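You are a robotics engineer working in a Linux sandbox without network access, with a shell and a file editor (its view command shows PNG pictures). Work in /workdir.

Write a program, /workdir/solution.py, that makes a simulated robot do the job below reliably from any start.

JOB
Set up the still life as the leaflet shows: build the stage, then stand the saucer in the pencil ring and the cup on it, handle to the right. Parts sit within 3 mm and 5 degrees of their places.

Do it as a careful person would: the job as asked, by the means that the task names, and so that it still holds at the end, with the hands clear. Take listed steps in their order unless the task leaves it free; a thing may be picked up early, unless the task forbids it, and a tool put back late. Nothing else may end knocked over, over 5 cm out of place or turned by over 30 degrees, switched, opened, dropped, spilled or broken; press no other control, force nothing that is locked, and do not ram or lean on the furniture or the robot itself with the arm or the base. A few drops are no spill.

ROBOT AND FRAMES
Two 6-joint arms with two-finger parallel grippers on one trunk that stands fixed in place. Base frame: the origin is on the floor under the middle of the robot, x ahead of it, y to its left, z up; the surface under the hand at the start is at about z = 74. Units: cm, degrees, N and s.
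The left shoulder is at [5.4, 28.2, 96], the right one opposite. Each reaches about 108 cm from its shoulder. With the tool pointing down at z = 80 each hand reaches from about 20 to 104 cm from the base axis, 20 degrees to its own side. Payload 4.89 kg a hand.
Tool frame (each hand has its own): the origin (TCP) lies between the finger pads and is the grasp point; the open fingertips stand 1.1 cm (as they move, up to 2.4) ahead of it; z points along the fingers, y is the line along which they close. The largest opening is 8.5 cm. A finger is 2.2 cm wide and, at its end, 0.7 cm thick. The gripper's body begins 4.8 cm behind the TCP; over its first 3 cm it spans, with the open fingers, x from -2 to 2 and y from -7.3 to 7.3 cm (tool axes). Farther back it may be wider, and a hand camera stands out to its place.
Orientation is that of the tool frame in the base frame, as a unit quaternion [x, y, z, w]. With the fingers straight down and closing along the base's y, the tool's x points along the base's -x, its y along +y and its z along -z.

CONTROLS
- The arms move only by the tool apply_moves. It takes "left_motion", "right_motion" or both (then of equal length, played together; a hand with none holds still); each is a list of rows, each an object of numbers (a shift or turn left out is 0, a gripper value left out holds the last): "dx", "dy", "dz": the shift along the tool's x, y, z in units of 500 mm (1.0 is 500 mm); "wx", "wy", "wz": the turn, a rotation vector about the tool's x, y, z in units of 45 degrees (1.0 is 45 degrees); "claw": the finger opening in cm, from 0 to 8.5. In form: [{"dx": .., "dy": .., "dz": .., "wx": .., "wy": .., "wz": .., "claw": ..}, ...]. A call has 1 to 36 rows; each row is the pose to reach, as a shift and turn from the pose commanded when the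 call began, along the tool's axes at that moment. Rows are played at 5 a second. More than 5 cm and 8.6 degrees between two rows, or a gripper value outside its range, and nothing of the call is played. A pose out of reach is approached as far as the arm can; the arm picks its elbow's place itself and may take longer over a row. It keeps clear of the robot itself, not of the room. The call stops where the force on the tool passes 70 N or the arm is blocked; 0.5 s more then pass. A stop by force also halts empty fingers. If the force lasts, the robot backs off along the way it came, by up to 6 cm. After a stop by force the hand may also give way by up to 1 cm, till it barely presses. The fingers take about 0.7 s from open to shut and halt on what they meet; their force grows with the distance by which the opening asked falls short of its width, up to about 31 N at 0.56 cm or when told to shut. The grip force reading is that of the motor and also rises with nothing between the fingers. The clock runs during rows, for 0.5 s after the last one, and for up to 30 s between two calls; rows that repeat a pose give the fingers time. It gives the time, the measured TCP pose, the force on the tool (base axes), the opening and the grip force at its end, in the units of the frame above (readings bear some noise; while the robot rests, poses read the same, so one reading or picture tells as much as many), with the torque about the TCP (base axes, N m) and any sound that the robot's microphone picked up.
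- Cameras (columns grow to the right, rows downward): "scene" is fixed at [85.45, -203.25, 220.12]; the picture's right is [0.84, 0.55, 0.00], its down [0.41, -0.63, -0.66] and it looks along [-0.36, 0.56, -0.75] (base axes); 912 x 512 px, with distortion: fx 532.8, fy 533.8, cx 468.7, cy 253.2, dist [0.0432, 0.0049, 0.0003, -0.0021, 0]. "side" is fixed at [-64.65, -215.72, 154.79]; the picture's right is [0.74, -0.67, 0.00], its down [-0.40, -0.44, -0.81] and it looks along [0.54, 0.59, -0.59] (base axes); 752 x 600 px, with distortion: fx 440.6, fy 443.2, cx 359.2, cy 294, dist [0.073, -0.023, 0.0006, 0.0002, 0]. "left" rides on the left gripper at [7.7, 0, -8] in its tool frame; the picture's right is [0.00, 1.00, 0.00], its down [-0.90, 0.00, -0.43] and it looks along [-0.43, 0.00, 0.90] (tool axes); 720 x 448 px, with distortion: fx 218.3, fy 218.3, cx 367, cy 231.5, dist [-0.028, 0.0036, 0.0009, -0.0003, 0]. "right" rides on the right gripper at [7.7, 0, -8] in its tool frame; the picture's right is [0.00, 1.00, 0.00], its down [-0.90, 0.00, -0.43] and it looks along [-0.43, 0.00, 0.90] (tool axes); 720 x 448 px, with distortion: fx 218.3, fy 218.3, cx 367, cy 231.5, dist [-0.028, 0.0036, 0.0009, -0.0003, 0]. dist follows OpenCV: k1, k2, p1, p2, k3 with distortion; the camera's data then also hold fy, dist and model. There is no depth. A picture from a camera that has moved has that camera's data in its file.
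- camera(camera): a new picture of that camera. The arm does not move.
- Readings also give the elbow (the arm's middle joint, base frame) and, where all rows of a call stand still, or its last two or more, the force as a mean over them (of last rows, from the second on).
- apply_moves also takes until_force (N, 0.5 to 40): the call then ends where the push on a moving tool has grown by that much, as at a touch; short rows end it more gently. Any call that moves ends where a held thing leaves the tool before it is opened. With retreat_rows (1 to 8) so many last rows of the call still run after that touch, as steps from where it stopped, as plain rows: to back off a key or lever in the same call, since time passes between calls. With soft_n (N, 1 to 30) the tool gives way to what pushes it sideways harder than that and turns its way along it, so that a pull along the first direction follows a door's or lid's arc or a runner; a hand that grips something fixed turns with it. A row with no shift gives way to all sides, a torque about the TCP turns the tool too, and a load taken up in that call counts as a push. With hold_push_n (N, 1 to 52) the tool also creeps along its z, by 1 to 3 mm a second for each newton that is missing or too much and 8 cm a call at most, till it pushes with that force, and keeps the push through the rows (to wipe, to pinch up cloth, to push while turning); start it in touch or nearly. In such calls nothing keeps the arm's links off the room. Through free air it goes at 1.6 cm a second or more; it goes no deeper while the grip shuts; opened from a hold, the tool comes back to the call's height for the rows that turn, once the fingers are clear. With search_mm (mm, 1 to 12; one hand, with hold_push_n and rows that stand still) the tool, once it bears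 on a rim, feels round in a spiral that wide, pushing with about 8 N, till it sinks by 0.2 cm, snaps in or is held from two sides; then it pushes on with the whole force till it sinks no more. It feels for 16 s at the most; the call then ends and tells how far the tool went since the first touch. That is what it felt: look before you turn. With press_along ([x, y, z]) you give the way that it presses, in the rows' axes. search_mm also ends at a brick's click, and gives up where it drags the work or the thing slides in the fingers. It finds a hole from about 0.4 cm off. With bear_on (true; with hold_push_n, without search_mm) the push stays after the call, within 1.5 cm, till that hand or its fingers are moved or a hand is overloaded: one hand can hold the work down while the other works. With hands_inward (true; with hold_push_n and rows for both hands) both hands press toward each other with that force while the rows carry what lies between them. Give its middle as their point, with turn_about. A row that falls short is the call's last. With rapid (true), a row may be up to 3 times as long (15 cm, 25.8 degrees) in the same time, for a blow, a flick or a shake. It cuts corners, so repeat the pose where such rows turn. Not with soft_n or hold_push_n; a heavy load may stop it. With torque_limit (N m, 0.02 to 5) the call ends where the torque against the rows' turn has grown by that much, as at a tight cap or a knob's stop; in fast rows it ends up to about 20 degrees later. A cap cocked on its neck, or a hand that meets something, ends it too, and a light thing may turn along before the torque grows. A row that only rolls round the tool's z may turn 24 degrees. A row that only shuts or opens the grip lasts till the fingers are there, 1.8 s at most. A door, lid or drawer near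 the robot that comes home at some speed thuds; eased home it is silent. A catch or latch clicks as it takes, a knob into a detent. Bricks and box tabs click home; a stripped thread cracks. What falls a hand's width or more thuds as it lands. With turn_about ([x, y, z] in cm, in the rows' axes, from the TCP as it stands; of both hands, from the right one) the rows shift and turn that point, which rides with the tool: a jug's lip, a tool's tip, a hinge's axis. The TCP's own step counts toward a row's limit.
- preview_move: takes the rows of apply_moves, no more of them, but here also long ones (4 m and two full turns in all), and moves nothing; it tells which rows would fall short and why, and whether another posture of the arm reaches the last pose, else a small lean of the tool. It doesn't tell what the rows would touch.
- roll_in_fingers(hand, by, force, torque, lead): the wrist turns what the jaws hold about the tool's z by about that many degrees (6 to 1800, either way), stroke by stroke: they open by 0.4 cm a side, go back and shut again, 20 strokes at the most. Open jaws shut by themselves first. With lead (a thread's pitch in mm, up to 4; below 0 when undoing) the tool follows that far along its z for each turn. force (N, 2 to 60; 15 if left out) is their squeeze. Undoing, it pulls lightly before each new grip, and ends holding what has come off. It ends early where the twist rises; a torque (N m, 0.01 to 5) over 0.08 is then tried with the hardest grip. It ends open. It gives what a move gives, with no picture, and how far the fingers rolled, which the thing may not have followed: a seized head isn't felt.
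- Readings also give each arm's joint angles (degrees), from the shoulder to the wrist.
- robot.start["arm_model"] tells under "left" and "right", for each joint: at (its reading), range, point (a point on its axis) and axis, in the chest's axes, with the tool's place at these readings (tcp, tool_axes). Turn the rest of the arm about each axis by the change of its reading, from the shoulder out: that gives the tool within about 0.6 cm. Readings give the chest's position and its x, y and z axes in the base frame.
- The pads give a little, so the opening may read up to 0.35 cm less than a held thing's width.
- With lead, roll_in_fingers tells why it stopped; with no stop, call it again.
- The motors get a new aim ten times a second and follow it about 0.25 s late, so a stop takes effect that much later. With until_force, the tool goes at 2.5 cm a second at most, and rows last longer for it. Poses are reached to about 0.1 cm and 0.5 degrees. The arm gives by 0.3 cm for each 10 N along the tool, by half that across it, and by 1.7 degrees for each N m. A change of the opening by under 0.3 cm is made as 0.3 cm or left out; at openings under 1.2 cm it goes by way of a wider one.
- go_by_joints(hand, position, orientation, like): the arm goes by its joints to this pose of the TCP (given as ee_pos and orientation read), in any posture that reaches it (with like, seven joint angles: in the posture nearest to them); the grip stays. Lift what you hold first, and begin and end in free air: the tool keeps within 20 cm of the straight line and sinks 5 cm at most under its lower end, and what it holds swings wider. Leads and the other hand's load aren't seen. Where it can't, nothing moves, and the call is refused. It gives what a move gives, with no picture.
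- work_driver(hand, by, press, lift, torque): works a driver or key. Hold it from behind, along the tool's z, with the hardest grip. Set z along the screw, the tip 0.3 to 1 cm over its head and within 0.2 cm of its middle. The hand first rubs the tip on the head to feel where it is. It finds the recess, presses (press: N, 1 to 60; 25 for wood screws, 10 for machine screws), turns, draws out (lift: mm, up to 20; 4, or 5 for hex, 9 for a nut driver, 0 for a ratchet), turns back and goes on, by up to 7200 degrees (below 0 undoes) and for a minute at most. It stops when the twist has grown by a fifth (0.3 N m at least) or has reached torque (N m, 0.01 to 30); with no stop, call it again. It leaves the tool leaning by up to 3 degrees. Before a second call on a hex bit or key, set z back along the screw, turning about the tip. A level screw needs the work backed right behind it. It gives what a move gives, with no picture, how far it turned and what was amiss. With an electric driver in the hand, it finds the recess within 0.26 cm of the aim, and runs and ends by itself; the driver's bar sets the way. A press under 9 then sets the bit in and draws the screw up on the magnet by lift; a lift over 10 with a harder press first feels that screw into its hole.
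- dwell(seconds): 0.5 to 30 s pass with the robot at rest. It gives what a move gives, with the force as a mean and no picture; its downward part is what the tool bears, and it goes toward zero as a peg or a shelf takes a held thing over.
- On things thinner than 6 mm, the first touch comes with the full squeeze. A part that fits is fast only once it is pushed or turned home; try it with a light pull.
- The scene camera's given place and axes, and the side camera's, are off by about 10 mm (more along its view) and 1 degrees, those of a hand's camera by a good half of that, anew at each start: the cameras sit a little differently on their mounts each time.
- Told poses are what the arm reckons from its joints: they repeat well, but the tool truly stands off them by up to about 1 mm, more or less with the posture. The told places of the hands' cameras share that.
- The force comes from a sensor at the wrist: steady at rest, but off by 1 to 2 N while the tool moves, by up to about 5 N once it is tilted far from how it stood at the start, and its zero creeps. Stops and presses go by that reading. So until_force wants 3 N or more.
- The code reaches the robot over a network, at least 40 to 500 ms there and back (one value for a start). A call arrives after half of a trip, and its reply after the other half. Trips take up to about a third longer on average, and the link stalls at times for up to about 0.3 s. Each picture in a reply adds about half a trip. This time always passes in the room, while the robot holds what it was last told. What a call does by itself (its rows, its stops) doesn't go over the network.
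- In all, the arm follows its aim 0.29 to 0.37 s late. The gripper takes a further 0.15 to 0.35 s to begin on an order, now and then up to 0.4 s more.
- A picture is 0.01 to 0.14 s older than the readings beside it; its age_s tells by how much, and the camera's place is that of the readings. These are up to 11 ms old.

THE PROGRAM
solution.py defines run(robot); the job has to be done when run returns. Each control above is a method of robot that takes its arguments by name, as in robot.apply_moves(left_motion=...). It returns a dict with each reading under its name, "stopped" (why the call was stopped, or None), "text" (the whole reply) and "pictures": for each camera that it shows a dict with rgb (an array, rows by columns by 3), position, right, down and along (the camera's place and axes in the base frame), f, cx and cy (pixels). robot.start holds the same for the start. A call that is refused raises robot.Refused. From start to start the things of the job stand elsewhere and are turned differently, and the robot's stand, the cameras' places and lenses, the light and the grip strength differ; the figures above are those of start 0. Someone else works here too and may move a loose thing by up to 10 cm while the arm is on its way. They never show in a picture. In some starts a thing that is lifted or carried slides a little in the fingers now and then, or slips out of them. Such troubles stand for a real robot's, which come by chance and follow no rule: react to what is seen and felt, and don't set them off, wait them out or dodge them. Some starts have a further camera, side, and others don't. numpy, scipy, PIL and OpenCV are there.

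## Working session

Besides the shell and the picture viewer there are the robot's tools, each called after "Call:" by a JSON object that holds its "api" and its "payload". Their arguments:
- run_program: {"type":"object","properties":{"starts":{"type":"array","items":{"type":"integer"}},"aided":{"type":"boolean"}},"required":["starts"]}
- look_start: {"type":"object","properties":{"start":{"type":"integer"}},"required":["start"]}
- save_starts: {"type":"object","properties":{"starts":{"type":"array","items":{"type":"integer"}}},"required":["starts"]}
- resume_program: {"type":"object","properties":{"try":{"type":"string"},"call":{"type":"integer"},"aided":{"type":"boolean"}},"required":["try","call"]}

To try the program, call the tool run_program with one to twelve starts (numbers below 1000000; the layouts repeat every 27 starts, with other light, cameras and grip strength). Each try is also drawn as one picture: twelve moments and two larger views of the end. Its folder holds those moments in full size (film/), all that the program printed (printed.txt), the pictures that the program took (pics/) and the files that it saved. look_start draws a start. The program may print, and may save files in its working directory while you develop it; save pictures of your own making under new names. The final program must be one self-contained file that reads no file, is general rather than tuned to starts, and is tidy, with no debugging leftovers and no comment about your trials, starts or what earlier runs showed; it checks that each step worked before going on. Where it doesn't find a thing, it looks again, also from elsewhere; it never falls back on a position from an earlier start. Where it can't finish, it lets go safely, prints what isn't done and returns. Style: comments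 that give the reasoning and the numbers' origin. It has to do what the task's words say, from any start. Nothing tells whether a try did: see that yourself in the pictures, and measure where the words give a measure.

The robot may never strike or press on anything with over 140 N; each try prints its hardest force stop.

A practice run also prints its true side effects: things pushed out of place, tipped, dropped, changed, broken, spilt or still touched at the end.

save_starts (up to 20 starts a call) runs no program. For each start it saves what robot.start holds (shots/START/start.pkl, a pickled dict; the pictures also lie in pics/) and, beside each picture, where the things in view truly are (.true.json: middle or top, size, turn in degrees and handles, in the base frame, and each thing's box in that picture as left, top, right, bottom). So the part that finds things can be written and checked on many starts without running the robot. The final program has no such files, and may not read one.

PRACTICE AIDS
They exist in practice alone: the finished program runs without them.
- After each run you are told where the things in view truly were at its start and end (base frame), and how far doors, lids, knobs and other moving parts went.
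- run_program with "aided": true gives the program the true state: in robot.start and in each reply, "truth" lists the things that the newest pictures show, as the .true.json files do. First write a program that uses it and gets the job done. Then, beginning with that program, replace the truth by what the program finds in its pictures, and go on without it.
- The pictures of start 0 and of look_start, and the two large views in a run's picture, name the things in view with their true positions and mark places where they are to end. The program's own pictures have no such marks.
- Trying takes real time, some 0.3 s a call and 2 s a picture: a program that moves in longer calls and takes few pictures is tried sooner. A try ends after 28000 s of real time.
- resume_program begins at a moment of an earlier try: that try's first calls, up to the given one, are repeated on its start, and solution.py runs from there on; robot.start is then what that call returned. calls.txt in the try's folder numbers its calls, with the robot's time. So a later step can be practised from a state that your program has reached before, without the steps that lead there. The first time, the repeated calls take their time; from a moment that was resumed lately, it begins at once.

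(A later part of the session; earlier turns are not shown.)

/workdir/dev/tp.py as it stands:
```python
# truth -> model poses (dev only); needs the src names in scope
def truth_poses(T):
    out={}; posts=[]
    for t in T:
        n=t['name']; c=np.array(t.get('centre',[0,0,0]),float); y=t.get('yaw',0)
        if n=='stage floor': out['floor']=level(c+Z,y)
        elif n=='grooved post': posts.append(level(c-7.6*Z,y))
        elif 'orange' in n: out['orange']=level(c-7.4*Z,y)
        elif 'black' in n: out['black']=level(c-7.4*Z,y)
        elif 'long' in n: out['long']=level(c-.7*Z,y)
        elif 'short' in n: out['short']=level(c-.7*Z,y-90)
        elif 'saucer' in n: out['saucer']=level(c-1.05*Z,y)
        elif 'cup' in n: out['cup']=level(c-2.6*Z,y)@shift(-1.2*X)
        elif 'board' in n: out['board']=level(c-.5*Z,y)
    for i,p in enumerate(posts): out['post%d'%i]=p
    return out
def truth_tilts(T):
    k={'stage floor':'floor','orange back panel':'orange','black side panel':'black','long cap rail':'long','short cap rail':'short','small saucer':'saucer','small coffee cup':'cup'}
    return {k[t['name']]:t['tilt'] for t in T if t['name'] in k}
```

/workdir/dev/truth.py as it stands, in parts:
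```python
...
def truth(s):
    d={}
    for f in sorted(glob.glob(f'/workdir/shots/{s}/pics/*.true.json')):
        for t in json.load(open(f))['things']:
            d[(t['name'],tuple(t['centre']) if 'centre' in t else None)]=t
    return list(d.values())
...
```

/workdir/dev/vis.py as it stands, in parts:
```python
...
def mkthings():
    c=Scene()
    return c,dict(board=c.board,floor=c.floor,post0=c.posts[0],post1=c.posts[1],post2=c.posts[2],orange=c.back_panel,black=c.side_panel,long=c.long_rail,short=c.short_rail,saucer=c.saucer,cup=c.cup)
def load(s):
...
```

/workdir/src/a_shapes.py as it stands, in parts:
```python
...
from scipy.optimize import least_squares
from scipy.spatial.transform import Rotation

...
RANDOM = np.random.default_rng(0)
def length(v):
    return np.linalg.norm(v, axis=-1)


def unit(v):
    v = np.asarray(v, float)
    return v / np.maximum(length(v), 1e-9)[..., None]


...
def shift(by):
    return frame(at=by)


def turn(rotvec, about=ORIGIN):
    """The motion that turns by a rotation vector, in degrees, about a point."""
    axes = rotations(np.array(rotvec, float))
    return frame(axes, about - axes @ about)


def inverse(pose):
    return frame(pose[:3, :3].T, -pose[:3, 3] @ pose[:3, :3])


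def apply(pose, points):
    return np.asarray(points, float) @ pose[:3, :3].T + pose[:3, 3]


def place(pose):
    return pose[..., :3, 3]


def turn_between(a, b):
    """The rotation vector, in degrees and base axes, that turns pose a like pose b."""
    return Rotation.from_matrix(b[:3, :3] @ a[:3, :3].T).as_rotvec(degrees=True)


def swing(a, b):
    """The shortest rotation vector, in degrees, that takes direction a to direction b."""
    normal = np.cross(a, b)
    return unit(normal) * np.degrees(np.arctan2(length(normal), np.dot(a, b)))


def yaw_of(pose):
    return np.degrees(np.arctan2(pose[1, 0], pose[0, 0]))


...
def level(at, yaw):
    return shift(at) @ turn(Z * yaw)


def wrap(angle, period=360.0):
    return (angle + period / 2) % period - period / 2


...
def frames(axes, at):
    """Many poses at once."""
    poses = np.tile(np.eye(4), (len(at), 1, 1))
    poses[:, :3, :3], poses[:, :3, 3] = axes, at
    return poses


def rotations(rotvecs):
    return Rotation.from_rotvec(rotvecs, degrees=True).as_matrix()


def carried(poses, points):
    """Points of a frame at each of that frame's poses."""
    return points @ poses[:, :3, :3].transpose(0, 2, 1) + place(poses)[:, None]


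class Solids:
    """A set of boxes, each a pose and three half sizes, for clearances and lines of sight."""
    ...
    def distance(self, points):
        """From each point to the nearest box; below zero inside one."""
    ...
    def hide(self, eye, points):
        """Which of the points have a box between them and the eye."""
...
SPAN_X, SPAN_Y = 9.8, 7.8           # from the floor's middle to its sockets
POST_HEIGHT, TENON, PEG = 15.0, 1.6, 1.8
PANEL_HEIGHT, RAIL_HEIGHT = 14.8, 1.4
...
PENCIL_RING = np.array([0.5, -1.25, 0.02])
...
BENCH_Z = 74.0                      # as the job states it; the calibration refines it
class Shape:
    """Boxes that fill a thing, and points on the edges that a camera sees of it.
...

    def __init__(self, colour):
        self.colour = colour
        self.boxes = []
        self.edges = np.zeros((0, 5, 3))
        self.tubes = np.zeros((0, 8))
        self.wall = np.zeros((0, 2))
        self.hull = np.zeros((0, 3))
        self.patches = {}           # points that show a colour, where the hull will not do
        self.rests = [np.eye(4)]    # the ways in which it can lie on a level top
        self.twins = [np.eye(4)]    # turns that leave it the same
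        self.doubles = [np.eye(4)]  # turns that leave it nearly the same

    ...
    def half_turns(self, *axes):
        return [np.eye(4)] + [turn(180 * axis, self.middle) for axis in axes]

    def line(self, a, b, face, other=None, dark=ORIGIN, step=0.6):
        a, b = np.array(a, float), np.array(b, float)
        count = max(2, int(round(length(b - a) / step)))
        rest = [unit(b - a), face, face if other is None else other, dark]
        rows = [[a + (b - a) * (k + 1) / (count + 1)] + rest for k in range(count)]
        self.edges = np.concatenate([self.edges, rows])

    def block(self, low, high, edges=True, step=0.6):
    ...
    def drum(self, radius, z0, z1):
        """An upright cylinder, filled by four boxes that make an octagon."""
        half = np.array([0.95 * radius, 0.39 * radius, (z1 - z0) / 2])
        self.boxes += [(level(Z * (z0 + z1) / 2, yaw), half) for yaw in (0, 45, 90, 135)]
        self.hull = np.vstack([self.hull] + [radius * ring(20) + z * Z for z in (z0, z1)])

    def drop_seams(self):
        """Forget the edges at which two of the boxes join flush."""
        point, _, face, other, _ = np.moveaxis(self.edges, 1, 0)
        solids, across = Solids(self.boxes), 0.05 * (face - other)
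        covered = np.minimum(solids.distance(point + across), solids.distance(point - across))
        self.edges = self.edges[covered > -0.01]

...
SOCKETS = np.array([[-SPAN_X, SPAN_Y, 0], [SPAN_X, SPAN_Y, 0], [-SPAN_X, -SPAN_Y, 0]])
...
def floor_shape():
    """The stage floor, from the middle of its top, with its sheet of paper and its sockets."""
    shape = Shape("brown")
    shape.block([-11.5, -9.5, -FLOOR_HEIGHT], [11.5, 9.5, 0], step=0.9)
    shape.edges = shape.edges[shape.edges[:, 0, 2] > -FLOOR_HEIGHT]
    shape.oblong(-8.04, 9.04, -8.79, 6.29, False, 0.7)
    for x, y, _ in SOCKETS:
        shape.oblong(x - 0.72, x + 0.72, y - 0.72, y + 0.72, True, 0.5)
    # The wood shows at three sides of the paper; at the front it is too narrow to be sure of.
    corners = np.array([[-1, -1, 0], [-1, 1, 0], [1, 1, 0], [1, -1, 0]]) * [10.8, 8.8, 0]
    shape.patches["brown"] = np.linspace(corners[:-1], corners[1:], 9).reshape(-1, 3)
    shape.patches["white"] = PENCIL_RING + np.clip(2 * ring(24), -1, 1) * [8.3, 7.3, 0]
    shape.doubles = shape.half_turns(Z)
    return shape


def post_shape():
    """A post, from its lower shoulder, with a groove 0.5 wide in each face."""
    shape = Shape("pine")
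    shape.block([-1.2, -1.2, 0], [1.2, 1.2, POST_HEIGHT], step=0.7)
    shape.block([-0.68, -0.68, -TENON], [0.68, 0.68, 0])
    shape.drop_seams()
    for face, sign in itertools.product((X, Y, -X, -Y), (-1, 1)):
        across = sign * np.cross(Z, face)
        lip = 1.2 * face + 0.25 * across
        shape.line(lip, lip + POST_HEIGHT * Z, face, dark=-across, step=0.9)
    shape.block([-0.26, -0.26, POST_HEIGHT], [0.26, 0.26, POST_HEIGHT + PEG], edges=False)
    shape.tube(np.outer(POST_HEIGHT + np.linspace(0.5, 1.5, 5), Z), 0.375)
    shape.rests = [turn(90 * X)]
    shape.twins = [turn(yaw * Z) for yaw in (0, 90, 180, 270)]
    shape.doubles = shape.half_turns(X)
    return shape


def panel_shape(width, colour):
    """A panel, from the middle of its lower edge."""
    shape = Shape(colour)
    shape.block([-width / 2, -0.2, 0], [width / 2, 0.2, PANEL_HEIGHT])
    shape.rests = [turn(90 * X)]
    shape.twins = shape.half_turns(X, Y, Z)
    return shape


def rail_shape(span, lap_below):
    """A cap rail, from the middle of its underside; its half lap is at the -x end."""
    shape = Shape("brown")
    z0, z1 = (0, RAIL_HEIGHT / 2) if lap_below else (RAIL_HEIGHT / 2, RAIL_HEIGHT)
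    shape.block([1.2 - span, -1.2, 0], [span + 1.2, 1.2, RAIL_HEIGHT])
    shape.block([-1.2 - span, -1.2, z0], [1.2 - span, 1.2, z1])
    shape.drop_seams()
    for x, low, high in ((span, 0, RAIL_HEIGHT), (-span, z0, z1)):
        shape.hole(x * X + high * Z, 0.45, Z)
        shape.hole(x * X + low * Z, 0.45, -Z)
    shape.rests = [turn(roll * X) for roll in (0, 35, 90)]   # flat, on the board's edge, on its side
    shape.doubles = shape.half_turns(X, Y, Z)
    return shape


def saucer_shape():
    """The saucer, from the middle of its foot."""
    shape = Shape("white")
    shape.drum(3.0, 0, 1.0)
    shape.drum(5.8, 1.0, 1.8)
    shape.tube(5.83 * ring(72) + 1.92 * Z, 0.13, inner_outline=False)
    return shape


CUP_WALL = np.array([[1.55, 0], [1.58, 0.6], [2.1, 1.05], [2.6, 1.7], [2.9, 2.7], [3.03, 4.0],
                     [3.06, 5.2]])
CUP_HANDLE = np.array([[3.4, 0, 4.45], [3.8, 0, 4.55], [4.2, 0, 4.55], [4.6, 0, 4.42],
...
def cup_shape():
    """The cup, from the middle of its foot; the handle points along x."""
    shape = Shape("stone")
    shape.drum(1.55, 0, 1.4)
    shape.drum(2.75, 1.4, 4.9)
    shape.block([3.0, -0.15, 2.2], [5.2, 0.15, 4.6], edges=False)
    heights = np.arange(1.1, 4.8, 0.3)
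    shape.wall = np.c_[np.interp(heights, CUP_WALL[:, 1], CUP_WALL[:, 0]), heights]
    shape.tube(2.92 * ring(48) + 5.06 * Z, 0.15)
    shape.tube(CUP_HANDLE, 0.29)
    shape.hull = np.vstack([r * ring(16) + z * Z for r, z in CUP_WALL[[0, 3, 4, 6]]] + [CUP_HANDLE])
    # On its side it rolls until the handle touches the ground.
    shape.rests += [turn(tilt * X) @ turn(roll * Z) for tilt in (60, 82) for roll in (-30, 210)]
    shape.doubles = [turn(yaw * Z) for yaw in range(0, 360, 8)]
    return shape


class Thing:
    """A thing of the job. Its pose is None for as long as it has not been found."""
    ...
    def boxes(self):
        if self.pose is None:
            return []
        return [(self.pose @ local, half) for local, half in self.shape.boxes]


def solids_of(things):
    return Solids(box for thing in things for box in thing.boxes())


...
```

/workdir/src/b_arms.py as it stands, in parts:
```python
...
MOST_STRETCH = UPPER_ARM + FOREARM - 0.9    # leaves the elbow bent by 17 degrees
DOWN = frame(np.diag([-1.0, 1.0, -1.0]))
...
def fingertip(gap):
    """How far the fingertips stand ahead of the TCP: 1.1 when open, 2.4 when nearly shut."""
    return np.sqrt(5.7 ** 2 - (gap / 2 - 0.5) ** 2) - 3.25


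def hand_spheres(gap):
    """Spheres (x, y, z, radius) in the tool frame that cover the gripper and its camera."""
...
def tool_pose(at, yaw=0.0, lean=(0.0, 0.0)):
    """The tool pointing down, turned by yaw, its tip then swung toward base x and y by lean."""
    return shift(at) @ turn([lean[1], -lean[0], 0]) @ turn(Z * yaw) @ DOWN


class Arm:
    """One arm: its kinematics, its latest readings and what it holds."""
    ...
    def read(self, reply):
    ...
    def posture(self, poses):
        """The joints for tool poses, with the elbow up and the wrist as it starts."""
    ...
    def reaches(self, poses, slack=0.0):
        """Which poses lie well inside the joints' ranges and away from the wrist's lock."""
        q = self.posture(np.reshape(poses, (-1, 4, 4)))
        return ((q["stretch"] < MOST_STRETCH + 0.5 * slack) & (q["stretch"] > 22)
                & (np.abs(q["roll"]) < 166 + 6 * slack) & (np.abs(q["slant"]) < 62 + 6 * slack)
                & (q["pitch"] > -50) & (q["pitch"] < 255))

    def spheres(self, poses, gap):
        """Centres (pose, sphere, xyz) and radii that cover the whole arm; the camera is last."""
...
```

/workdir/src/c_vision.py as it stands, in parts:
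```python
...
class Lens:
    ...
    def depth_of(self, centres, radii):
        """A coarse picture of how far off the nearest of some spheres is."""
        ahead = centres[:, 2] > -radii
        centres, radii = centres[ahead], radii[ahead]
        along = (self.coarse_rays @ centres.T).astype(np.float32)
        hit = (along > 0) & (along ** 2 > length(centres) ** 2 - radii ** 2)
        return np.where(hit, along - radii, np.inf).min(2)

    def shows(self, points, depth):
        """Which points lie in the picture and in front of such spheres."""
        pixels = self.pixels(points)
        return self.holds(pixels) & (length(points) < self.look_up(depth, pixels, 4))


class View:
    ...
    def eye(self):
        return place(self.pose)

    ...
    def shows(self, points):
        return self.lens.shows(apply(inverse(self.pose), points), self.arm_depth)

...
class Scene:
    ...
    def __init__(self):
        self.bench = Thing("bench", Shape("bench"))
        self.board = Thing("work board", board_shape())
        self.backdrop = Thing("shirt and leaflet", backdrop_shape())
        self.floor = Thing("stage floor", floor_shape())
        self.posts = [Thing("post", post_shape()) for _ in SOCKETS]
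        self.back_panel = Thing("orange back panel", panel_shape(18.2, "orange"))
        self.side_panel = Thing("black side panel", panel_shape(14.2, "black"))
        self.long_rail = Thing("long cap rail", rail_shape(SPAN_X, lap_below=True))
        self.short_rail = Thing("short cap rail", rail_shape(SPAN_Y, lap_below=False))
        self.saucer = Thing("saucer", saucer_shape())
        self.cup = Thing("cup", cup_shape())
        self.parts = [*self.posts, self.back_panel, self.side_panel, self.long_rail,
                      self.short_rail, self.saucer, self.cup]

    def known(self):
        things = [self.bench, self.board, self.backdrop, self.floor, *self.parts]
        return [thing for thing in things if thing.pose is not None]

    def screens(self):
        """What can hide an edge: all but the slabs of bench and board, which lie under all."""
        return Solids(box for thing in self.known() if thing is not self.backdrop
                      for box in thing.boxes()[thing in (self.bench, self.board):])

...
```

```bash
cd /workdir; python3 - <<'E'
s=open('src/a_shapes.py').read()
s=s.replace('''    def __init__(self, colour):
        self.colour = colour
''','''    def __init__(self, colour, width=0.0, opening=0.0, approach=0.0, depth=0.0):
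        self.colour = colour
        self.width = width          # between the fingers
        self.opening = opening      # of the fingers as they come and go
        self.approach = approach    # their straight way onto the thing
        self.depth = depth          # the thing's straight way down into its place
        self.grasps = []            # tool pose at the pick, tool pose once it is held, cost
''')
s=s.replace('''    def drop_seams(self):''','''    def grasp(self, at, pad, azimuth, tilt, cost, roll=0.0, skew=0.0):
        """A way to hold the thing, with a point of it `pad` cm up from the fingertips.

        The tool is tilted about the line along which the fingers close, and rolled across it.
        A skew leans the fingers against the faces that they close on, to reach farther.
        """
        base = level(at, azimuth) @ turn(roll * X)
        tool = turn(tilt * Y) @ DOWN @ shift((pad - fingertip(self.width)) * Z)
        lift = (self.opening / 2 + 0.4) * abs(np.sin(np.radians(skew)))
        self.grasps.append((shift(lift * Z) @ base @ turn(skew * X) @ tool, base @ tool,
                            cost + (tilt / 30) ** 2 + abs(skew)))

    def drop_seams(self):''')
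s=s.replace('shape = Shape("pine")','shape = Shape("pine", width=2.4, opening=4.0, approach=7.0, depth=TENON)')
s=s.replace('''    shape.doubles = shape.half_turns(X)
''','''    shape.doubles = shape.half_turns(X)
    for azimuth, tilt in itertools.product(range(0, 360, 90), range(-75, 76, 15)):
        shape.grasp(12.7 * Z, 1.8, azimuth, tilt, 0)
        shape.grasp(11.5 * Z, 0.5, azimuth, tilt, 3)    # the tips stay off the ground if it lies
''')
s=s.replace('shape = Shape(colour)\n','shape = Shape(colour, width=0.4, opening=2.4, approach=4.5, depth=POST_HEIGHT)\n')
s=s.replace('''    shape.twins = shape.half_turns(X, Y, Z)
''','''    shape.twins = shape.half_turns(X, Y, Z)
    for azimuth, tilt, skew in itertools.product((0, 180), range(-45, 46, 15), range(-12, 13, 3)):
        shape.grasp((PANEL_HEIGHT - 1.5) * Z, 0.8 if skew else 1.6, azimuth, tilt, 0, skew=skew)
''')
s=s.replace('''    shape = Shape("brown")
    z0, z1''','''    shape = Shape("brown", width=2.4, opening=3.5, approach=3.0, depth=PEG)
    z0, z1''')
s=s.replace('''    shape.doubles = shape.half_turns(X, Y, Z)
''','''    shape.doubles = shape.half_turns(X, Y, Z)
    for part, azimuth, tilt, skew in itertools.product(
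            np.linspace(-0.8, 0.8, 9), (0, 180), range(-45, 46, 15), range(-15, 16, 5)):
        # The lower corner of a tilted fingertip, too, stays 0.25 over the underside.
        height = 0.25 + 1.1 * abs(np.sin(np.radians(tilt)))
        shape.grasp([part * span, 0, height], 0, azimuth, tilt, 12 * part ** 2, skew=skew)
''')
s=s.replace('shape = Shape("white")','shape = Shape("white", width=0.3, opening=1.4, approach=3.0)')
s=s.replace('''    shape.drum(3.0, 0, 1.0)
    shape.drum(5.8, 1.0, 1.8)
''','''    shape.drum(3.0, 0, 1.0)
    shape.drum(5.8, 1.4, 1.8)
''')
s=s.replace('''inner_outline=False)
''','''inner_outline=False)
    shape.twins = [turn(yaw * Z) for yaw in range(0, 360, 15)]
    # It is wider than the jaws, so they take its rim, lying along the wall's slope of 35 degrees.
    for azimuth, sign in itertools.product(range(0, 360, 15), (1, -1)):
        shape.grasp(apply(turn(azimuth * Z), [0, -4.9 * sign, 1.25]), 0, azimuth, 0, 0, roll=53 * sign)
''')
s=s.replace('shape = Shape("stone")','shape = Shape("stone", width=6.1, opening=7.8, approach=5.0, depth=1.0)')
s=s.replace('''range(0, 360, 8)]
''','''range(0, 360, 8)]
    for azimuth, tilt in itertools.product(range(0, 360, 10), range(-75, 76, 15)):
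        if abs(wrap(azimuth, 180)) <= 50:   # the fingers stay off the handle
            shape.grasp(4.0 * Z, 1.4, azimuth, tilt, (wrap(azimuth, 180) / 50) ** 2)
''')
open('src/a_shapes.py','w').write(s)
s=open('src/c_vision.py').read()
s=s.replace('''                      self.short_rail, self.saucer, self.cup]
''','''                      self.short_rail, self.saucer, self.cup]
        self.mounted = []   # the parts that are in their places
''')
s=s.replace('''    def screens(self):''','''    def stage(self):
        return [self.floor, *self.mounted]

    def loose(self):
        return [part for part in self.parts if part not in self.mounted]

    def wall(self):
        """The bench's left end stands against a wall."""
        return self.bench.pose @ shift(-(self.bench.shape.boxes[0][1][0] + 11) * X), [10, 150, 150]

    def screens(self):''')
open('src/c_vision.py','w').write(s)
E
cat > src/d_planning.py <<'E'
# ------------------------------------------------------------------------------- planning

MARGIN = 1.5    # kept from all things on a free way
RISE = 3.5      # lifts a thing out of its stand or rack, which are 2.2 high
HOVER = 2.6     # over the mouth of its place; that clears the pegs beside a panel


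def effort(a, b):
    """How long a way it is from pose a to the poses b, with 5 degrees counting as a cm."""
    cosine = ((a[..., :3, :3] * b[..., :3, :3]).sum((-1, -2)) - 1) / 2
    return length(place(b) - place(a)) + np.degrees(np.arccos(np.clip(cosine, -1, 1))) / 5


class Room:
    """What one arm has to keep clear of: the scene, and the other arm at some of its poses."""

    def __init__(self, scene, arm, without=(), other=None, other_poses=()):
        self.scene, self.arm = scene, arm
        things = [t for t in scene.known() if t is not arm.load and t not in without]
        self.solids = Solids([scene.wall(), *(box for thing in things for box in thing.boxes())])
        self.centres, self.radii = np.array([-500 * Z]), np.ones(1)
        if other:
            centres, radii = other.spheres(np.array([other.pose, *other_poses]), other.gap)
            self.centres, self.radii = centres.reshape(-1, 3), np.tile(radii, len(centres))

    def gaps(self, poses, gap):
        """The least room round the fingers, and round the rest of the arm, at each pose."""
        centres, radii = self.arm.spheres(poses, gap)
        between = (cdist(centres.reshape(-1, 3), self.centres) - self.radii).min(1) - 2
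        # The large spheres model the arm only roughly, so they are taken 30 % larger.
        room = np.minimum(self.solids.distance(centres), between.reshape(centres.shape[:2]))
        room -= 1.3 * radii - 0.1
        return room[:, radii < 0.9].min(1), room[:, radii > 0.9].min(1)

    def clearance(self, poses):
        room = np.minimum(*self.gaps(poses, self.arm.gap))
        if self.arm.load:
            hull = apply(self.arm.hold, self.arm.load.shape.hull)
            room = np.minimum(room, self.solids.distance(carried(poses, hull)).min(1) - 0.5)
        return room

    def strain(self, poses, gap, back=0.0, up=0.0):
        """How awkward each pose is, with a straight way back or up from it; inf if barred."""
        cost = np.zeros(len(poses))
        for part in np.linspace(0, 1, 4 if back or up else 1):
            moved = shift(part * up * Z) @ poses @ shift(-part * back * Z)
            cost[~self.arm.reaches(moved)] = np.inf
            live = np.isfinite(cost)
            if live.any():
                fingers, rest = self.gaps(moved[live], gap)
                q = self.arm.posture(moved[live])
                here = (0.3 / (np.abs(fingers) + 0.3) + 1.5 / (np.abs(rest) + 0.5) + (q["roll"] / 150) ** 8
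                        + (q["slant"] / 50) ** 4 + (q["stretch"] / MOST_STRETCH) ** 30)
                cost[live] = np.where(np.minimum(fingers, rest) > 0, np.maximum(cost[live], here), np.inf)
        return cost

    def within_reach(self, pose):
        """The pose, drawn toward the shoulder as far as the arm's length asks."""
        for _ in range(5):
            excess = self.arm.posture(pose[None])["stretch"][0] - (MOST_STRETCH - 2)
            pose = shift(unit((self.arm.base - place(pose)) * [1, 1, 0]) * max(excess, 0)) @ pose
        return pose

    def route(self, goal, step=3.0):
        """The shortest clear one of many ways to a pose, as a list of straight legs, or None."""
        start = self.arm.pose
        if not self.arm.reaches(goal, slack=1)[0]:
            return None
        first, last = self.clearance(np.array([start, goal]))

        def legs_by(stops):
            legs = [self.arm.line(a, b, step) for a, b in zip(stops, stops[1:])]
            poses = np.concatenate(legs)
            # Near the ends the room is what it is; it has to widen on the way out and in.
            done = np.cumsum(effort(np.concatenate([[start], poses[:-1]]), poses))
            need = np.minimum(MARGIN, np.minimum(first + 0.1 * done, last + 0.1 * (done[-1] - done)))
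            if self.arm.reaches(poses, slack=1).all() and (self.clearance(poses) > need - 0.3).all():
                return legs
            return None

        def detour():
            size = RANDOM.uniform(2, 26)

            def aside(pose):
                by = size * (RANDOM.normal(size=3) * [0.35, 0.35, 0] + RANDOM.uniform(0, 1.1) * Z)
                return shift(by) @ pose @ shift(-RANDOM.uniform(0, size / 3) * Z)

            between = tool_pose((place(start) + place(goal)) / 2, RANDOM.uniform(-150, 150))
            stops = [aside(pose) for pose, chance in ((start, 0.75), (between, 0.25), (goal, 0.75))
                     if RANDOM.random() < chance]
            return np.array([start, *stops, goal])

        direct = legs_by([start, goal])
        if direct:
            return direct
        for stops in sorted((detour() for _ in range(250)), key=lambda s: effort(s[:-1], s[1:]).sum()):
            legs = len(stops) > 2 and legs_by([start, *map(self.within_reach, stops[1:-1]), goal])
            if legs:
                return legs
        return None

    def viewpoints(self, points, screens, earlier, distances, elevations):
        """Tool poses from which the camera sees the points in a new way, the best first."""
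        arm, count, centre = self.arm, 4000, points.mean(0)
        way = rotations(RANDOM.uniform(0, 360, (count, 1)) * Z) @ rotations(
            -RANDOM.uniform(*elevations, (count, 1)) * Y) @ X
        # The points come into that part of the picture which the fingers leave free.
        aim = unit(RANDOM.uniform([-0.55, -0.5, 1], [0.2, 0.5, 1], (count, 3)))
        axes = rotations(RANDOM.uniform(-180, 180, (count, 1)) * Z) @ DOWN[:3, :3]
        axes = rotations(swing((axes @ aim[..., None])[..., 0], -way)) @ axes
        eyes = centre + way * RANDOM.uniform(*distances, (count, 1))
        poses = frames(axes, eyes - axes @ place(arm.camera))
        worth = -effort(arm.pose, poses) / 150 - 0.6 * (1 + axes[:, 2, 2])
        if earlier:
            apart = np.min([length(swing(unit(view.eye - centre), way)) for view in earlier], 0)
            moved = np.min([effort(view.told, poses @ arm.camera) for view in earlier], 0)
            worth += np.minimum(apart, 70) / 70 + np.minimum(moved, 50) / 100
        worth[~arm.reaches(poses, slack=-2)] = -np.inf
        order = np.argsort(-worth)[:min(700, np.isfinite(worth).sum())]
        if not len(order):
            return []
        # The hand stays over all that may lie about unseen: the cup, or else a standing post.
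        lost = any(part.pose is None for part in self.scene.parts[:5])
        centres, radii = arm.spheres(poses[order], arm.gap)
        high = (centres[..., 2] - radii).min(1) > BENCH_Z + (21 if lost else 8)
        order = order[high & (self.clearance(poses[order]) > MARGIN + 0.3)][:200]
        hand = hand_spheres(arm.gap)[:-2]
        depth = arm.lens.depth_of(apply(inverse(arm.camera), hand[:, :3]), hand[:, 3] + 0.3)
        for i in order:
            seen = arm.lens.shows(apply(inverse(poses[i] @ arm.camera), points), depth)
            along = np.clip(unit(points - eyes[i]) @ (self.centres - eyes[i]).T,
                            0, length(points - eyes[i])[:, None])
            nearest = eyes[i] + along[..., None] * unit(points - eyes[i])[:, None]
            seen &= (length(nearest - self.centres) > self.radii).all(1)
            worth[i] += 3 * (seen & ~screens.hide(eyes[i], points)).mean()
        return poses[order[np.argsort(-worth[order])][:6]]


def setting_strain(room, shape, tools):
    """How awkward it is to set a thing down, let go and draw back, at each of the tool poses."""
    cost = room.strain(tools, shape.width, up=shape.depth + HOVER + 0.5)
    live = np.isfinite(cost)
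    cost[live] += room.strain(tools[live], shape.opening, back=shape.approach)
    return cost


def ways_to_pick(scene, arm, thing):
    """The grasps that an arm can make on a thing where it lies: tool poses, holds and costs."""
    shape = thing.shape
    picks, holds, cost = (np.array(column) for column in zip(*shape.grasps))
    picks = thing.pose @ picks
    room = Room(scene, arm, without=[thing])
    for gap, back, up in ((shape.opening, shape.approach, 0), (shape.width, 0, RISE)):
        live = np.isfinite(cost)
        cost[live] += room.strain(picks[live], gap, back, up)
    # Behind the pads, the hand has to be clear of the thing itself.
    hand = hand_spheres(shape.width)
    hand = hand[hand[:, 3] > 0.9]
    live = np.isfinite(cost) & (solids_of([thing]).distance(carried(picks, hand[:, :3])) > hand[:, 3]).all(1)
    return picks[live], holds[live], cost[live] + max(0, -arm.side * thing.at[1]) / 6


def plan_move(scene, arms, thing, goals):
    """The best way to take a thing to one of the goals, or None: arm, tool pose, hold, goal."""
    best, least = None, np.inf
    for arm in arms:
        picks, holds, cost = ways_to_pick(scene, arm, thing)
        room = Room(scene, arm, without=[thing])
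        for goal in goals:
            total = cost + effort(thing.pose, goal) / 12
            total[total > least] = np.inf
            live = np.isfinite(total)
            if live.any():
                total[live] += setting_strain(room, thing.shape, goal @ holds[live])
                if total.min() < least:
                    least, i = total.min(), total.argmin()
                    best = arm, picks[i], inverse(holds[i]), goal
    return best


def free_spots(scene, thing):
    """Poses in which the thing lies on the board with room all round it, the nearest first."""
    shape, spots = thing.shape, []
    others = Solids(box for t in scene.known() if t not in (thing, scene.bench)
                    for box in t.boxes()[t is scene.board:])
    for _ in range(600):
        index = RANDOM.integers(len(shape.stands))
        lying = turn(RANDOM.uniform(0, 360) * Z) @ shape.stands[index] @ shift(-shape.middle)
        at = [RANDOM.uniform(-36, 36), RANDOM.uniform(-13, 7), -apply(lying, shape.hull)[:, 2].min()]
        pose = scene.board.pose @ shift(at) @ lying
        room = others.distance(apply(pose, shape.hull)).min()
        if room > 1.5 and (np.abs(apply(shift(at) @ lying, shape.hull)[:, :2]) < [44, 17]).all():
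            spots.append((effort(thing.pose, pose) / 4 - min(room, 5) + 10 * index, pose))
    return [pose for _, pose in sorted(spots, key=lambda spot: spot[0])]


def floor_path(scene):
    """Poses along which the floor slides and turns until it faces the robot, or None.

    It ends wholly on the board and near its front, where both hands reach all round it.
    """
    floor, board = scene.floor, scene.board.pose
    others = Solids(scene.board.boxes()[1:] + [box for part in scene.loose() for box in part.boxes()])
    rim = floor.shape.hull[floor.shape.hull[:, 2] == 0] - 0.6 * Z
    at_first = others.distance(apply(floor.pose, rim)).min()
    best, least = None, np.inf
    for _ in range(400):
        angle = wrap(yaw_of(board) - yaw_of(floor.pose))
        if abs(angle) > 120 and RANDOM.random() < 0.4:
            angle -= np.copysign(360, angle)
        pivot, end = apply(board, RANDOM.uniform([[-8, -11, 0], [-5, -6.3, 0]], [[8, 7, 0], [7, -1, 0]]))
        shares = np.sort(np.clip(RANDOM.uniform(-0.5, 1.5, 2), 0, 1))
        knots = np.c_[np.array([floor.at, pivot, pivot, end])[:, :2], angle * np.r_[0, shares, 1]]
        # A degree of turn takes a socket 0.22 cm along.
        done = np.r_[0, np.cumsum(length(np.diff(knots, axis=0) * [1, 1, 0.22]) + 1e-6)]
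        if done[-1] / 10 > least:
            continue
        x, y, yaw = (np.interp(np.linspace(0, done[-1], int(done[-1] / 0.6) + 2), done, k) for k in knots.T)
        poses = frames(rotations(np.outer(yaw, Z)) @ floor.pose[:3, :3], np.c_[x, y, 0 * x + floor.at[2]])
        room = others.distance(carried(poses[::-3], rim)).min(1)
        cost = done[-1] / 10 + 4 * max(0, min(1.5, at_first) - room.min()) + 0.6 * max(0, 4.5 - room[0])
        if cost < least and room.min() > min(0.5, at_first - 0.1):
            best, least = poses, cost
    return best


E
python3 - <<'E'
s=open('/workdir/src/a_shapes.py').read()
s=s.replace("from scipy.spatial.transform","from scipy.spatial.distance import cdist\nfrom scipy.spatial.transform")
s=s.replace("np.degrees(np.arctan2(length(normal), np.dot(a, b)))","np.degrees(np.arctan2(length(normal), np.sum(a * b, -1)))[..., None]")
s=s.replace("""        self.twins = [""","""        self.stands = [np.eye(4)]   # those in which it may be set aside, the best first
        self.twins = [""",1)
s=s.replace("    shape.rests = [turn(90 * X)]\n","    shape.rests = shape.stands = [turn(90 * X)]\n")
s=s.replace("on its side\n","on its side\n    shape.stands += [turn(90 * X), turn(-90 * X)]\n",1)
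open('/workdir/src/a_shapes.py','w').write(s)
E
sed -i 's/\[abc\]_/[abcd]_/' dev/vis.py
cat > /tmp/t4.py <<'E'
exec(open('/workdir/dev/vis.py').read())
sys.path.insert(0,'/workdir/dev'); from truth import truth
for s in map(int,sys.argv[1:]):
    st=pickle.load(open(f'/workdir/shots/{s}/start.pkl','rb')); tr=truth(s); P=truth_poses(tr); tl=truth_tilts(tr)
    if 'board' not in P: P['board']=P['orange']@shift([-31,-12.9,0])
    arms=[Arm(n,st) for n in('left','right')]; sc,T=mkthings()
    for k in T: T[k].pose=P.get(k)
    for i in range(3): sc.posts[i].pose=P['board']@shift([-25-7*i,10,2.1])
    B=P['board']; sc.backdrop.pose=B; sc.bench.pose=level([98.3,B[1,3]-1,74],-90); sc.bench.shape.block([-61,-40.5,-4],[61,40.5,0],edges=False)
    t0=time.time(); o=[]
    def show(k,goals):
        p=plan_move(sc,arms,T[k],goals) if T[k].pose is not None else None
        if p: o.append(f"{k[:2]}:{p[0].name[0]}{length(swing(p[1][:3,2],-Z)):.0f}/{length(turn_between(p[1]@p[2],T[k].pose)):.0f}"); T[k].pose=p[3]
        else: o.append(k.upper()+f'({tl.get(k)})'); T[k].pose=goals[0]
        sc.mounted.append(T[k])
    show('post0',[sc.floor.pose@shift(x)@t for x in SOCKETS for t in sc.posts[0].shape.twins])
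    path=floor_path(sc)
    if path is None: o.append('NOPATH'); F=B@shift([0,-5,2])
    else: F=path[-1]; o.append(f'path{len(path)}'+str(place(inverse(B)@F)[:2].round()))
    sc.posts[0].pose=F@shift(SOCKETS[0]); sc.floor.pose=F
    for k,g in(('post1',shift(SOCKETS[1])),('post2',shift(SOCKETS[2])),('orange',shift([0,7.8,0])),('black',level([-9.8,0,0],90)),('long',shift([0,7.8,15])),('short',level([-9.8,0,15],-90)),('saucer',shift(PENCIL_RING)),('cup',shift(PENCIL_RING+.4*Z))):
        show(k,[F@g@t for t in T[k].shape.twins])
    print(s,*o,round(time.time()-t0))
E
export OMP_NUM_THREADS=1; python3 /tmp/t4.py $(seq 14 26) > /tmp/o1 2>&1 & python3 /tmp/t4.py $(seq 0 13); wait; cat /tmp/o1
```

```text
0 po:l0/0 path68[-1. -5.] po:l15/0 po:l15/0 ORANGE(2) bl:l0/0 LONG(33) sh:l0/0 sa:r53/0 cu:r15/0 1
1 po:l0/0 path44[-0. -2.] po:l30/0 po:l15/0 ORANGE(2) bl:l0/0 lo:r30/0 sh:l0/0 sa:r53/0 cu:r0/0 1
2 po:l0/0 path70[-2. -3.] po:l15/0 po:l15/0 ORANGE(2) bl:l0/0 lo:r30/0 sh:l0/0 sa:r53/0 cu:r15/0 1
3 po:l15/0 path41[-2. -6.] po:l15/0 po:l15/0 or:r30/0 bl:l0/0 lo:r15/0 sh:l0/0 sa:r53/0 cu:r0/0 1
4 po:l0/0 path47[-2. -1.] po:l15/0 po:l15/0 ORANGE(2) bl:l0/0 lo:r45/0 sh:l0/0 sa:r53/0 cu:r15/0 1
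5 po:l0/0 path32[-1. -3.] po:l30/0 po:l15/0 ORANGE(2) bl:l0/0 lo:r30/0 sh:l16/5 sa:r53/0 cu:r15/0 1
6 po:l0/0 path7[-2. -1.] po:l30/0 po:l15/0 ORANGE(2) bl:l0/0 lo:r30/0 sh:l0/0 sa:r53/0 cu:r15/0 1
7 po:l15/0 path47[ 6. -2.] po:l30/0 po:l15/0 ORANGE(2) BLACK(2) LONG(0) sh:l0/0 sa:r53/0 cu:r15/0 1
8 po:l0/0 path73[-2. -6.] po:l15/0 po:l15/0 or:r30/0 bl:l0/0 lo:r15/0 SHORT(37) sa:r53/0 cu:r15/0 1
9 po:l0/0 path74[-2. -2.] po:l30/0 po:l15/0 ORANGE(2) bl:l0/0 lo:r30/0 sh:l0/0 sa:r53/0 cu:r15/0 1
10 po:l15/0 path5[ 2. -1.] po:l30/0 po:l15/0 ORANGE(2) bl:l15/0 LONG(0) sh:l0/0 sa:r53/0 cu:r15/0 1
11 po:l15/0 path52[-0. -4.] po:l30/0 po:l15/0 or:r30/0 bl:l0/0 lo:r15/0 sh:l15/0 sa:r53/0 cu:r15/0 1
12 po:l15/0 path67[-2. -2.] po:l30/0 po:l15/0 ORANGE(2) bl:l0/0 lo:r30/0 sh:l0/0 sa:r53/0 cu:r15/0 1
13 po:l0/0 path63[ 2. -1.] po:l30/0 po:l15/0 or:r30/0 bl:l0/0 lo:r21/15 sh:l0/0 sa:r53/0 cu:r15/0 1
14 po:l0/0 path63[-1. -5.] po:l15/0 po:l15/0 or:r30/0 bl:l0/0 lo:r21/15 sh:l0/0 sa:r53/0 cu:r30/0 1
15 po:l0/0 path13[-2. -5.] po:l30/0 po:l15/0 ORANGE(2) bl:l0/0 lo:r15/0 sh:l0/0 sa:r53/0 cu:r15/0 1
16 po:l15/0 path32[-1. -5.] po:l30/0 po:l15/0 ORANGE(2) bl:l0/0 lo:r30/0 sh:l0/0 sa:r53/0 cu:r0/0 1
17 po:l0/0 path53[-1. -4.] po:l30/0 po:l15/0 or:r30/3 bl:l0/0 lo:r15/0 sh:l0/0 sa:r53/0 cu:r15/0 1
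18 po:l15/0 path53[-2. -3.] po:l30/0 po:l15/0 or:r30/0 bl:l0/0 lo:r15/0 sh:l0/0 sa:r53/0 cu:r30/0 1
19 po:l30/0 path47[-0. -3.] po:l30/0 po:l15/0 or:r30/0 bl:l0/0 LONG(34) sh:l0/0 sa:r53/0 cu:r15/0 1
20 po:l15/0 path38[-0. -1.] po:l30/0 po:l15/0 ORANGE(2) bl:l0/0 lo:r15/0 sh:l0/0 sa:r53/0 cu:r15/0 1
21 po:l15/0 path43[-2. -2.] po:l15/0 po:l15/0 ORANGE(2) bl:l0/0 lo:r46/10 sh:l0/0 sa:r53/0 cu:r30/0 1
22 po:l30/0 path22[-2. -2.] po:l30/0 po:l15/0 ORANGE(2) bl:l0/0 lo:r30/0 sh:l0/0 sa:r53/0 cu:r15/0 1
23 po:l0/0 path9[-2. -6.] po:l15/0 po:l15/0 or:r30/0 bl:l0/0 lo:r15/0 sh:l0/0 sa:r53/0 cu:r0/0 1
24 po:l0/0 path67[-2. -5.] po:l15/0 po:l15/0 ORANGE(2) bl:l0/0 lo:r15/0 sh:l16/5 sa:r53/0 cu:r15/0 1
25 po:l15/0 path41[-1. -2.] po:l30/0 po:l15/0 ORANGE(2) bl:l0/0 lo:r15/0 sh:l15/0 sa:r53/0 cu:r0/0 1
26 po:l0/0 path59[-1. -2.] po:l30/0 po:l15/0 ORANGE(2) bl:l0/0 lo:r30/0 sh:l0/0 sa:r53/0 cu:r15/0 1
```

```bash
cd /workdir; python3 - <<'E'
s=open('src/d_planning.py').read()
s=s.replace('''        # The large spheres model the arm only roughly, so they are taken 30 % larger.
''','''        # The larger spheres model the arm more roughly, so they get more to spare.
''')
s=s.replace("room -= 1.3 * radii - 0.1","room -= 1.1 * radii + 0.7 * (radii > 4.5)")
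s=s.replace('''    It ends wholly on the board and near its front, where both hands reach all round it.
''','''    It ends near the board's front: a panel is held 33 cm over the bench as it enters its
    grooves, and at that height the arms reach no farther.
''')
s=s.replace("[[-8, -11, 0], [-5, -6.3, 0]], [[8, 7, 0], [7, -1, 0]]","[[-8, -11, 0], [-5, -9.5, 0]], [[8, 7, 0], [10, -2, 0]]")
s=s.replace("for _ in range(400):\n        angle","for _ in range(1000):\n        angle")
s=s.replace('''        if done[-1] / 10 > least:
            continue
''','''        over = level(end, yaw_of(board)) @ shift([0, SPAN_Y, 34.5]) @ turn(-35 * arm.side * Y) @ DOWN
        spare = MOST_STRETCH - arm.posture(over[None])["stretch"][0]
        overhang = -6.5 - apply(inverse(board), end)[1]
        cost = done[-1] / 10 + max(0, 2 - spare) ** 2 + 0.7 * max(0, overhang)
        if cost > least:
            continue
''')
s=s.replace("cost = done[-1] / 10 + 4 * max","cost += 4 * max")
s=s.replace("def floor_path(scene):","def floor_path(scene, arm):").replace("and at that height the arms reach no farther","and at that height the arm that brings the back panel reaches no farther")
open('src/d_planning.py','w').write(s)
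s=open('src/a_shapes.py').read()
s=s.replace("itertools.product((0, 180), range(-45, 46, 15), range(-12, 13, 3))","itertools.product((0, 180), range(-45, 46, 5), range(-12, 13, 2))")
open('src/a_shapes.py','w').write(s)
E
sed -i 's/floor_path(sc)/floor_path(sc,arms[1])/' /tmp/t4.py
export OMP_NUM_THREADS=1; python3 /tmp/t4.py $(seq 14 26) > /tmp/o1 2>&1 & python3 /tmp/t4.py $(seq 0 13); wait; cat /tmp/o1
```

```text
0 po:l0/0 path75[-1. -7.] po:l15/0 po:l15/0 or:r25/2 bl:l5/0 lo:r15/15 sh:l0/0 sa:r53/0 cu:r15/0 2
1 po:l0/0 path43[-1. -7.] po:l15/0 po:l15/0 or:r30/4 bl:l5/0 lo:r15/0 sh:l0/0 sa:r53/0 cu:r0/0 2
2 po:l0/0 path73[ 2. -8.] po:l15/0 po:l15/0 or:r35/0 bl:l5/0 lo:r15/0 sh:l0/0 sa:r53/0 cu:r15/0 2
3 po:l15/0 path39[-1. -6.] po:l15/0 po:l15/0 or:r25/0 bl:l5/0 lo:r15/0 sh:l0/0 sa:r53/0 cu:r0/0 2
4 po:l0/0 path58[-2. -9.] po:l0/0 po:l15/0 or:r30/0 bl:l0/0 lo:r15/0 sh:l15/0 sa:r53/0 cu:r15/0 2
5 po:l15/0 path32[ 0. -6.] po:l15/0 po:l15/0 or:r25/0 bl:l5/0 lo:r15/0 sh:l5/5 sa:r53/0 cu:r15/0 1
6 po:l0/0 path13[-2. -6.] po:l15/0 po:l15/0 or:r30/4 bl:l5/0 lo:r15/0 sh:l0/0 sa:r53/0 cu:r15/0 2
7 po:l15/0 path45[10. -9.] po:l30/0 po:l15/0 or:r45/0 bl:l0/0 lo:r30/0 sh:l0/0 sa:r53/0 cu:r15/0 2
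8 po:l0/0 path61[-3. -7.] po:l15/0 po:l15/0 or:r25/0 bl:l0/0 lo:r15/0 SHORT(37) sa:r53/0 cu:r15/0 2
9 po:l0/0 path74[-1. -6.] po:l15/0 po:l15/0 or:r30/0 bl:l5/0 lo:r15/0 sh:l0/0 sa:r53/0 cu:r15/0 2
10 po:l15/0 path18[ 2. -9.] po:l30/0 po:l15/0 ORANGE(2) bl:l5/0 lo:r15/0 sh:l16/5 sa:r53/0 cu:r15/0 1
11 po:l15/0 path50[ 0. -5.] po:l30/0 po:l15/0 or:r20/0 bl:l0/0 lo:r15/0 sh:l15/0 sa:r53/0 cu:r15/0 2
12 po:l15/0 path67[ 1. -6.] po:l30/0 po:l15/0 or:r20/0 bl:l0/0 lo:r15/0 sh:l0/0 sa:r53/0 cu:r15/0 2
13 po:l0/0 path64[ 2. -6.] po:l15/0 po:l15/0 or:r20/0 bl:l5/0 lo:r10/10 sh:l0/0 sa:r53/0 cu:r0/0 1
14 po:l0/0 path62[ 0. -5.] po:l30/0 po:l15/0 or:r20/0 bl:l5/0 lo:r21/15 sh:l0/0 sa:r53/0 cu:r15/0 2
15 po:l0/0 path10[-1. -6.] po:l15/0 po:l15/0 or:r30/0 bl:l5/0 lo:r15/0 sh:l0/0 sa:r53/0 cu:r15/0 2
16 po:l15/0 path37[ 1. -9.] po:l30/0 po:l15/0 or:r32/12 bl:l5/0 lo:r15/0 sh:l0/0 sa:r53/0 cu:r0/0 2
17 po:l0/0 path57[-1. -6.] po:l15/0 po:l15/0 or:r25/2 bl:l5/0 lo:r15/0 sh:l0/0 sa:r53/0 cu:r15/0 2
18 po:l15/0 path37[-1. -6.] po:l15/0 po:l15/0 or:r20/0 bl:l5/0 lo:r15/0 sh:l0/0 sa:r53/0 cu:r30/0 2
19 po:l30/0 path49[-2. -4.] po:l30/0 po:l15/0 or:r25/0 bl:l0/0 LONG(34) sh:l0/0 sa:r53/0 cu:r15/0 1
20 po:l15/0 path43[-1. -6.] po:l30/0 po:l15/0 or:r15/0 bl:l5/0 lo:r15/0 sh:l0/0 sa:r53/0 cu:r15/0 2
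21 po:l15/0 path45[-0. -7.] po:l15/0 po:l15/0 or:r30/0 bl:l5/0 lo:r18/10 sh:l0/0 sa:r53/0 cu:r15/0 2
22 po:l30/0 path27[-2. -5.] po:l15/0 po:l15/0 or:r30/0 bl:l0/0 lo:r15/0 sh:l0/0 sa:r53/0 cu:r15/0 2
23 po:l0/0 path14[-2. -6.] po:l15/0 po:l15/0 or:r25/0 bl:l5/0 lo:r15/0 sh:l0/0 sa:r53/0 cu:r0/0 2
24 po:l0/0 path65[ 1. -6.] po:l30/0 po:l15/0 or:r25/0 bl:l0/0 lo:r15/0 sh:l16/5 sa:r53/0 cu:r15/0 2
25 po:l15/0 path39[-2. -6.] po:l15/0 po:l15/0 or:r20/0 bl:l5/0 lo:r15/0 sh:l15/0 sa:r53/0 cu:r0/0 2
26 po:l0/0 path58[ 0. -6.] po:l30/0 po:l15/0 or:r25/4 bl:l5/0 lo:r15/0 sh:l0/0 sa:r53/0 cu:r15/0 2
```

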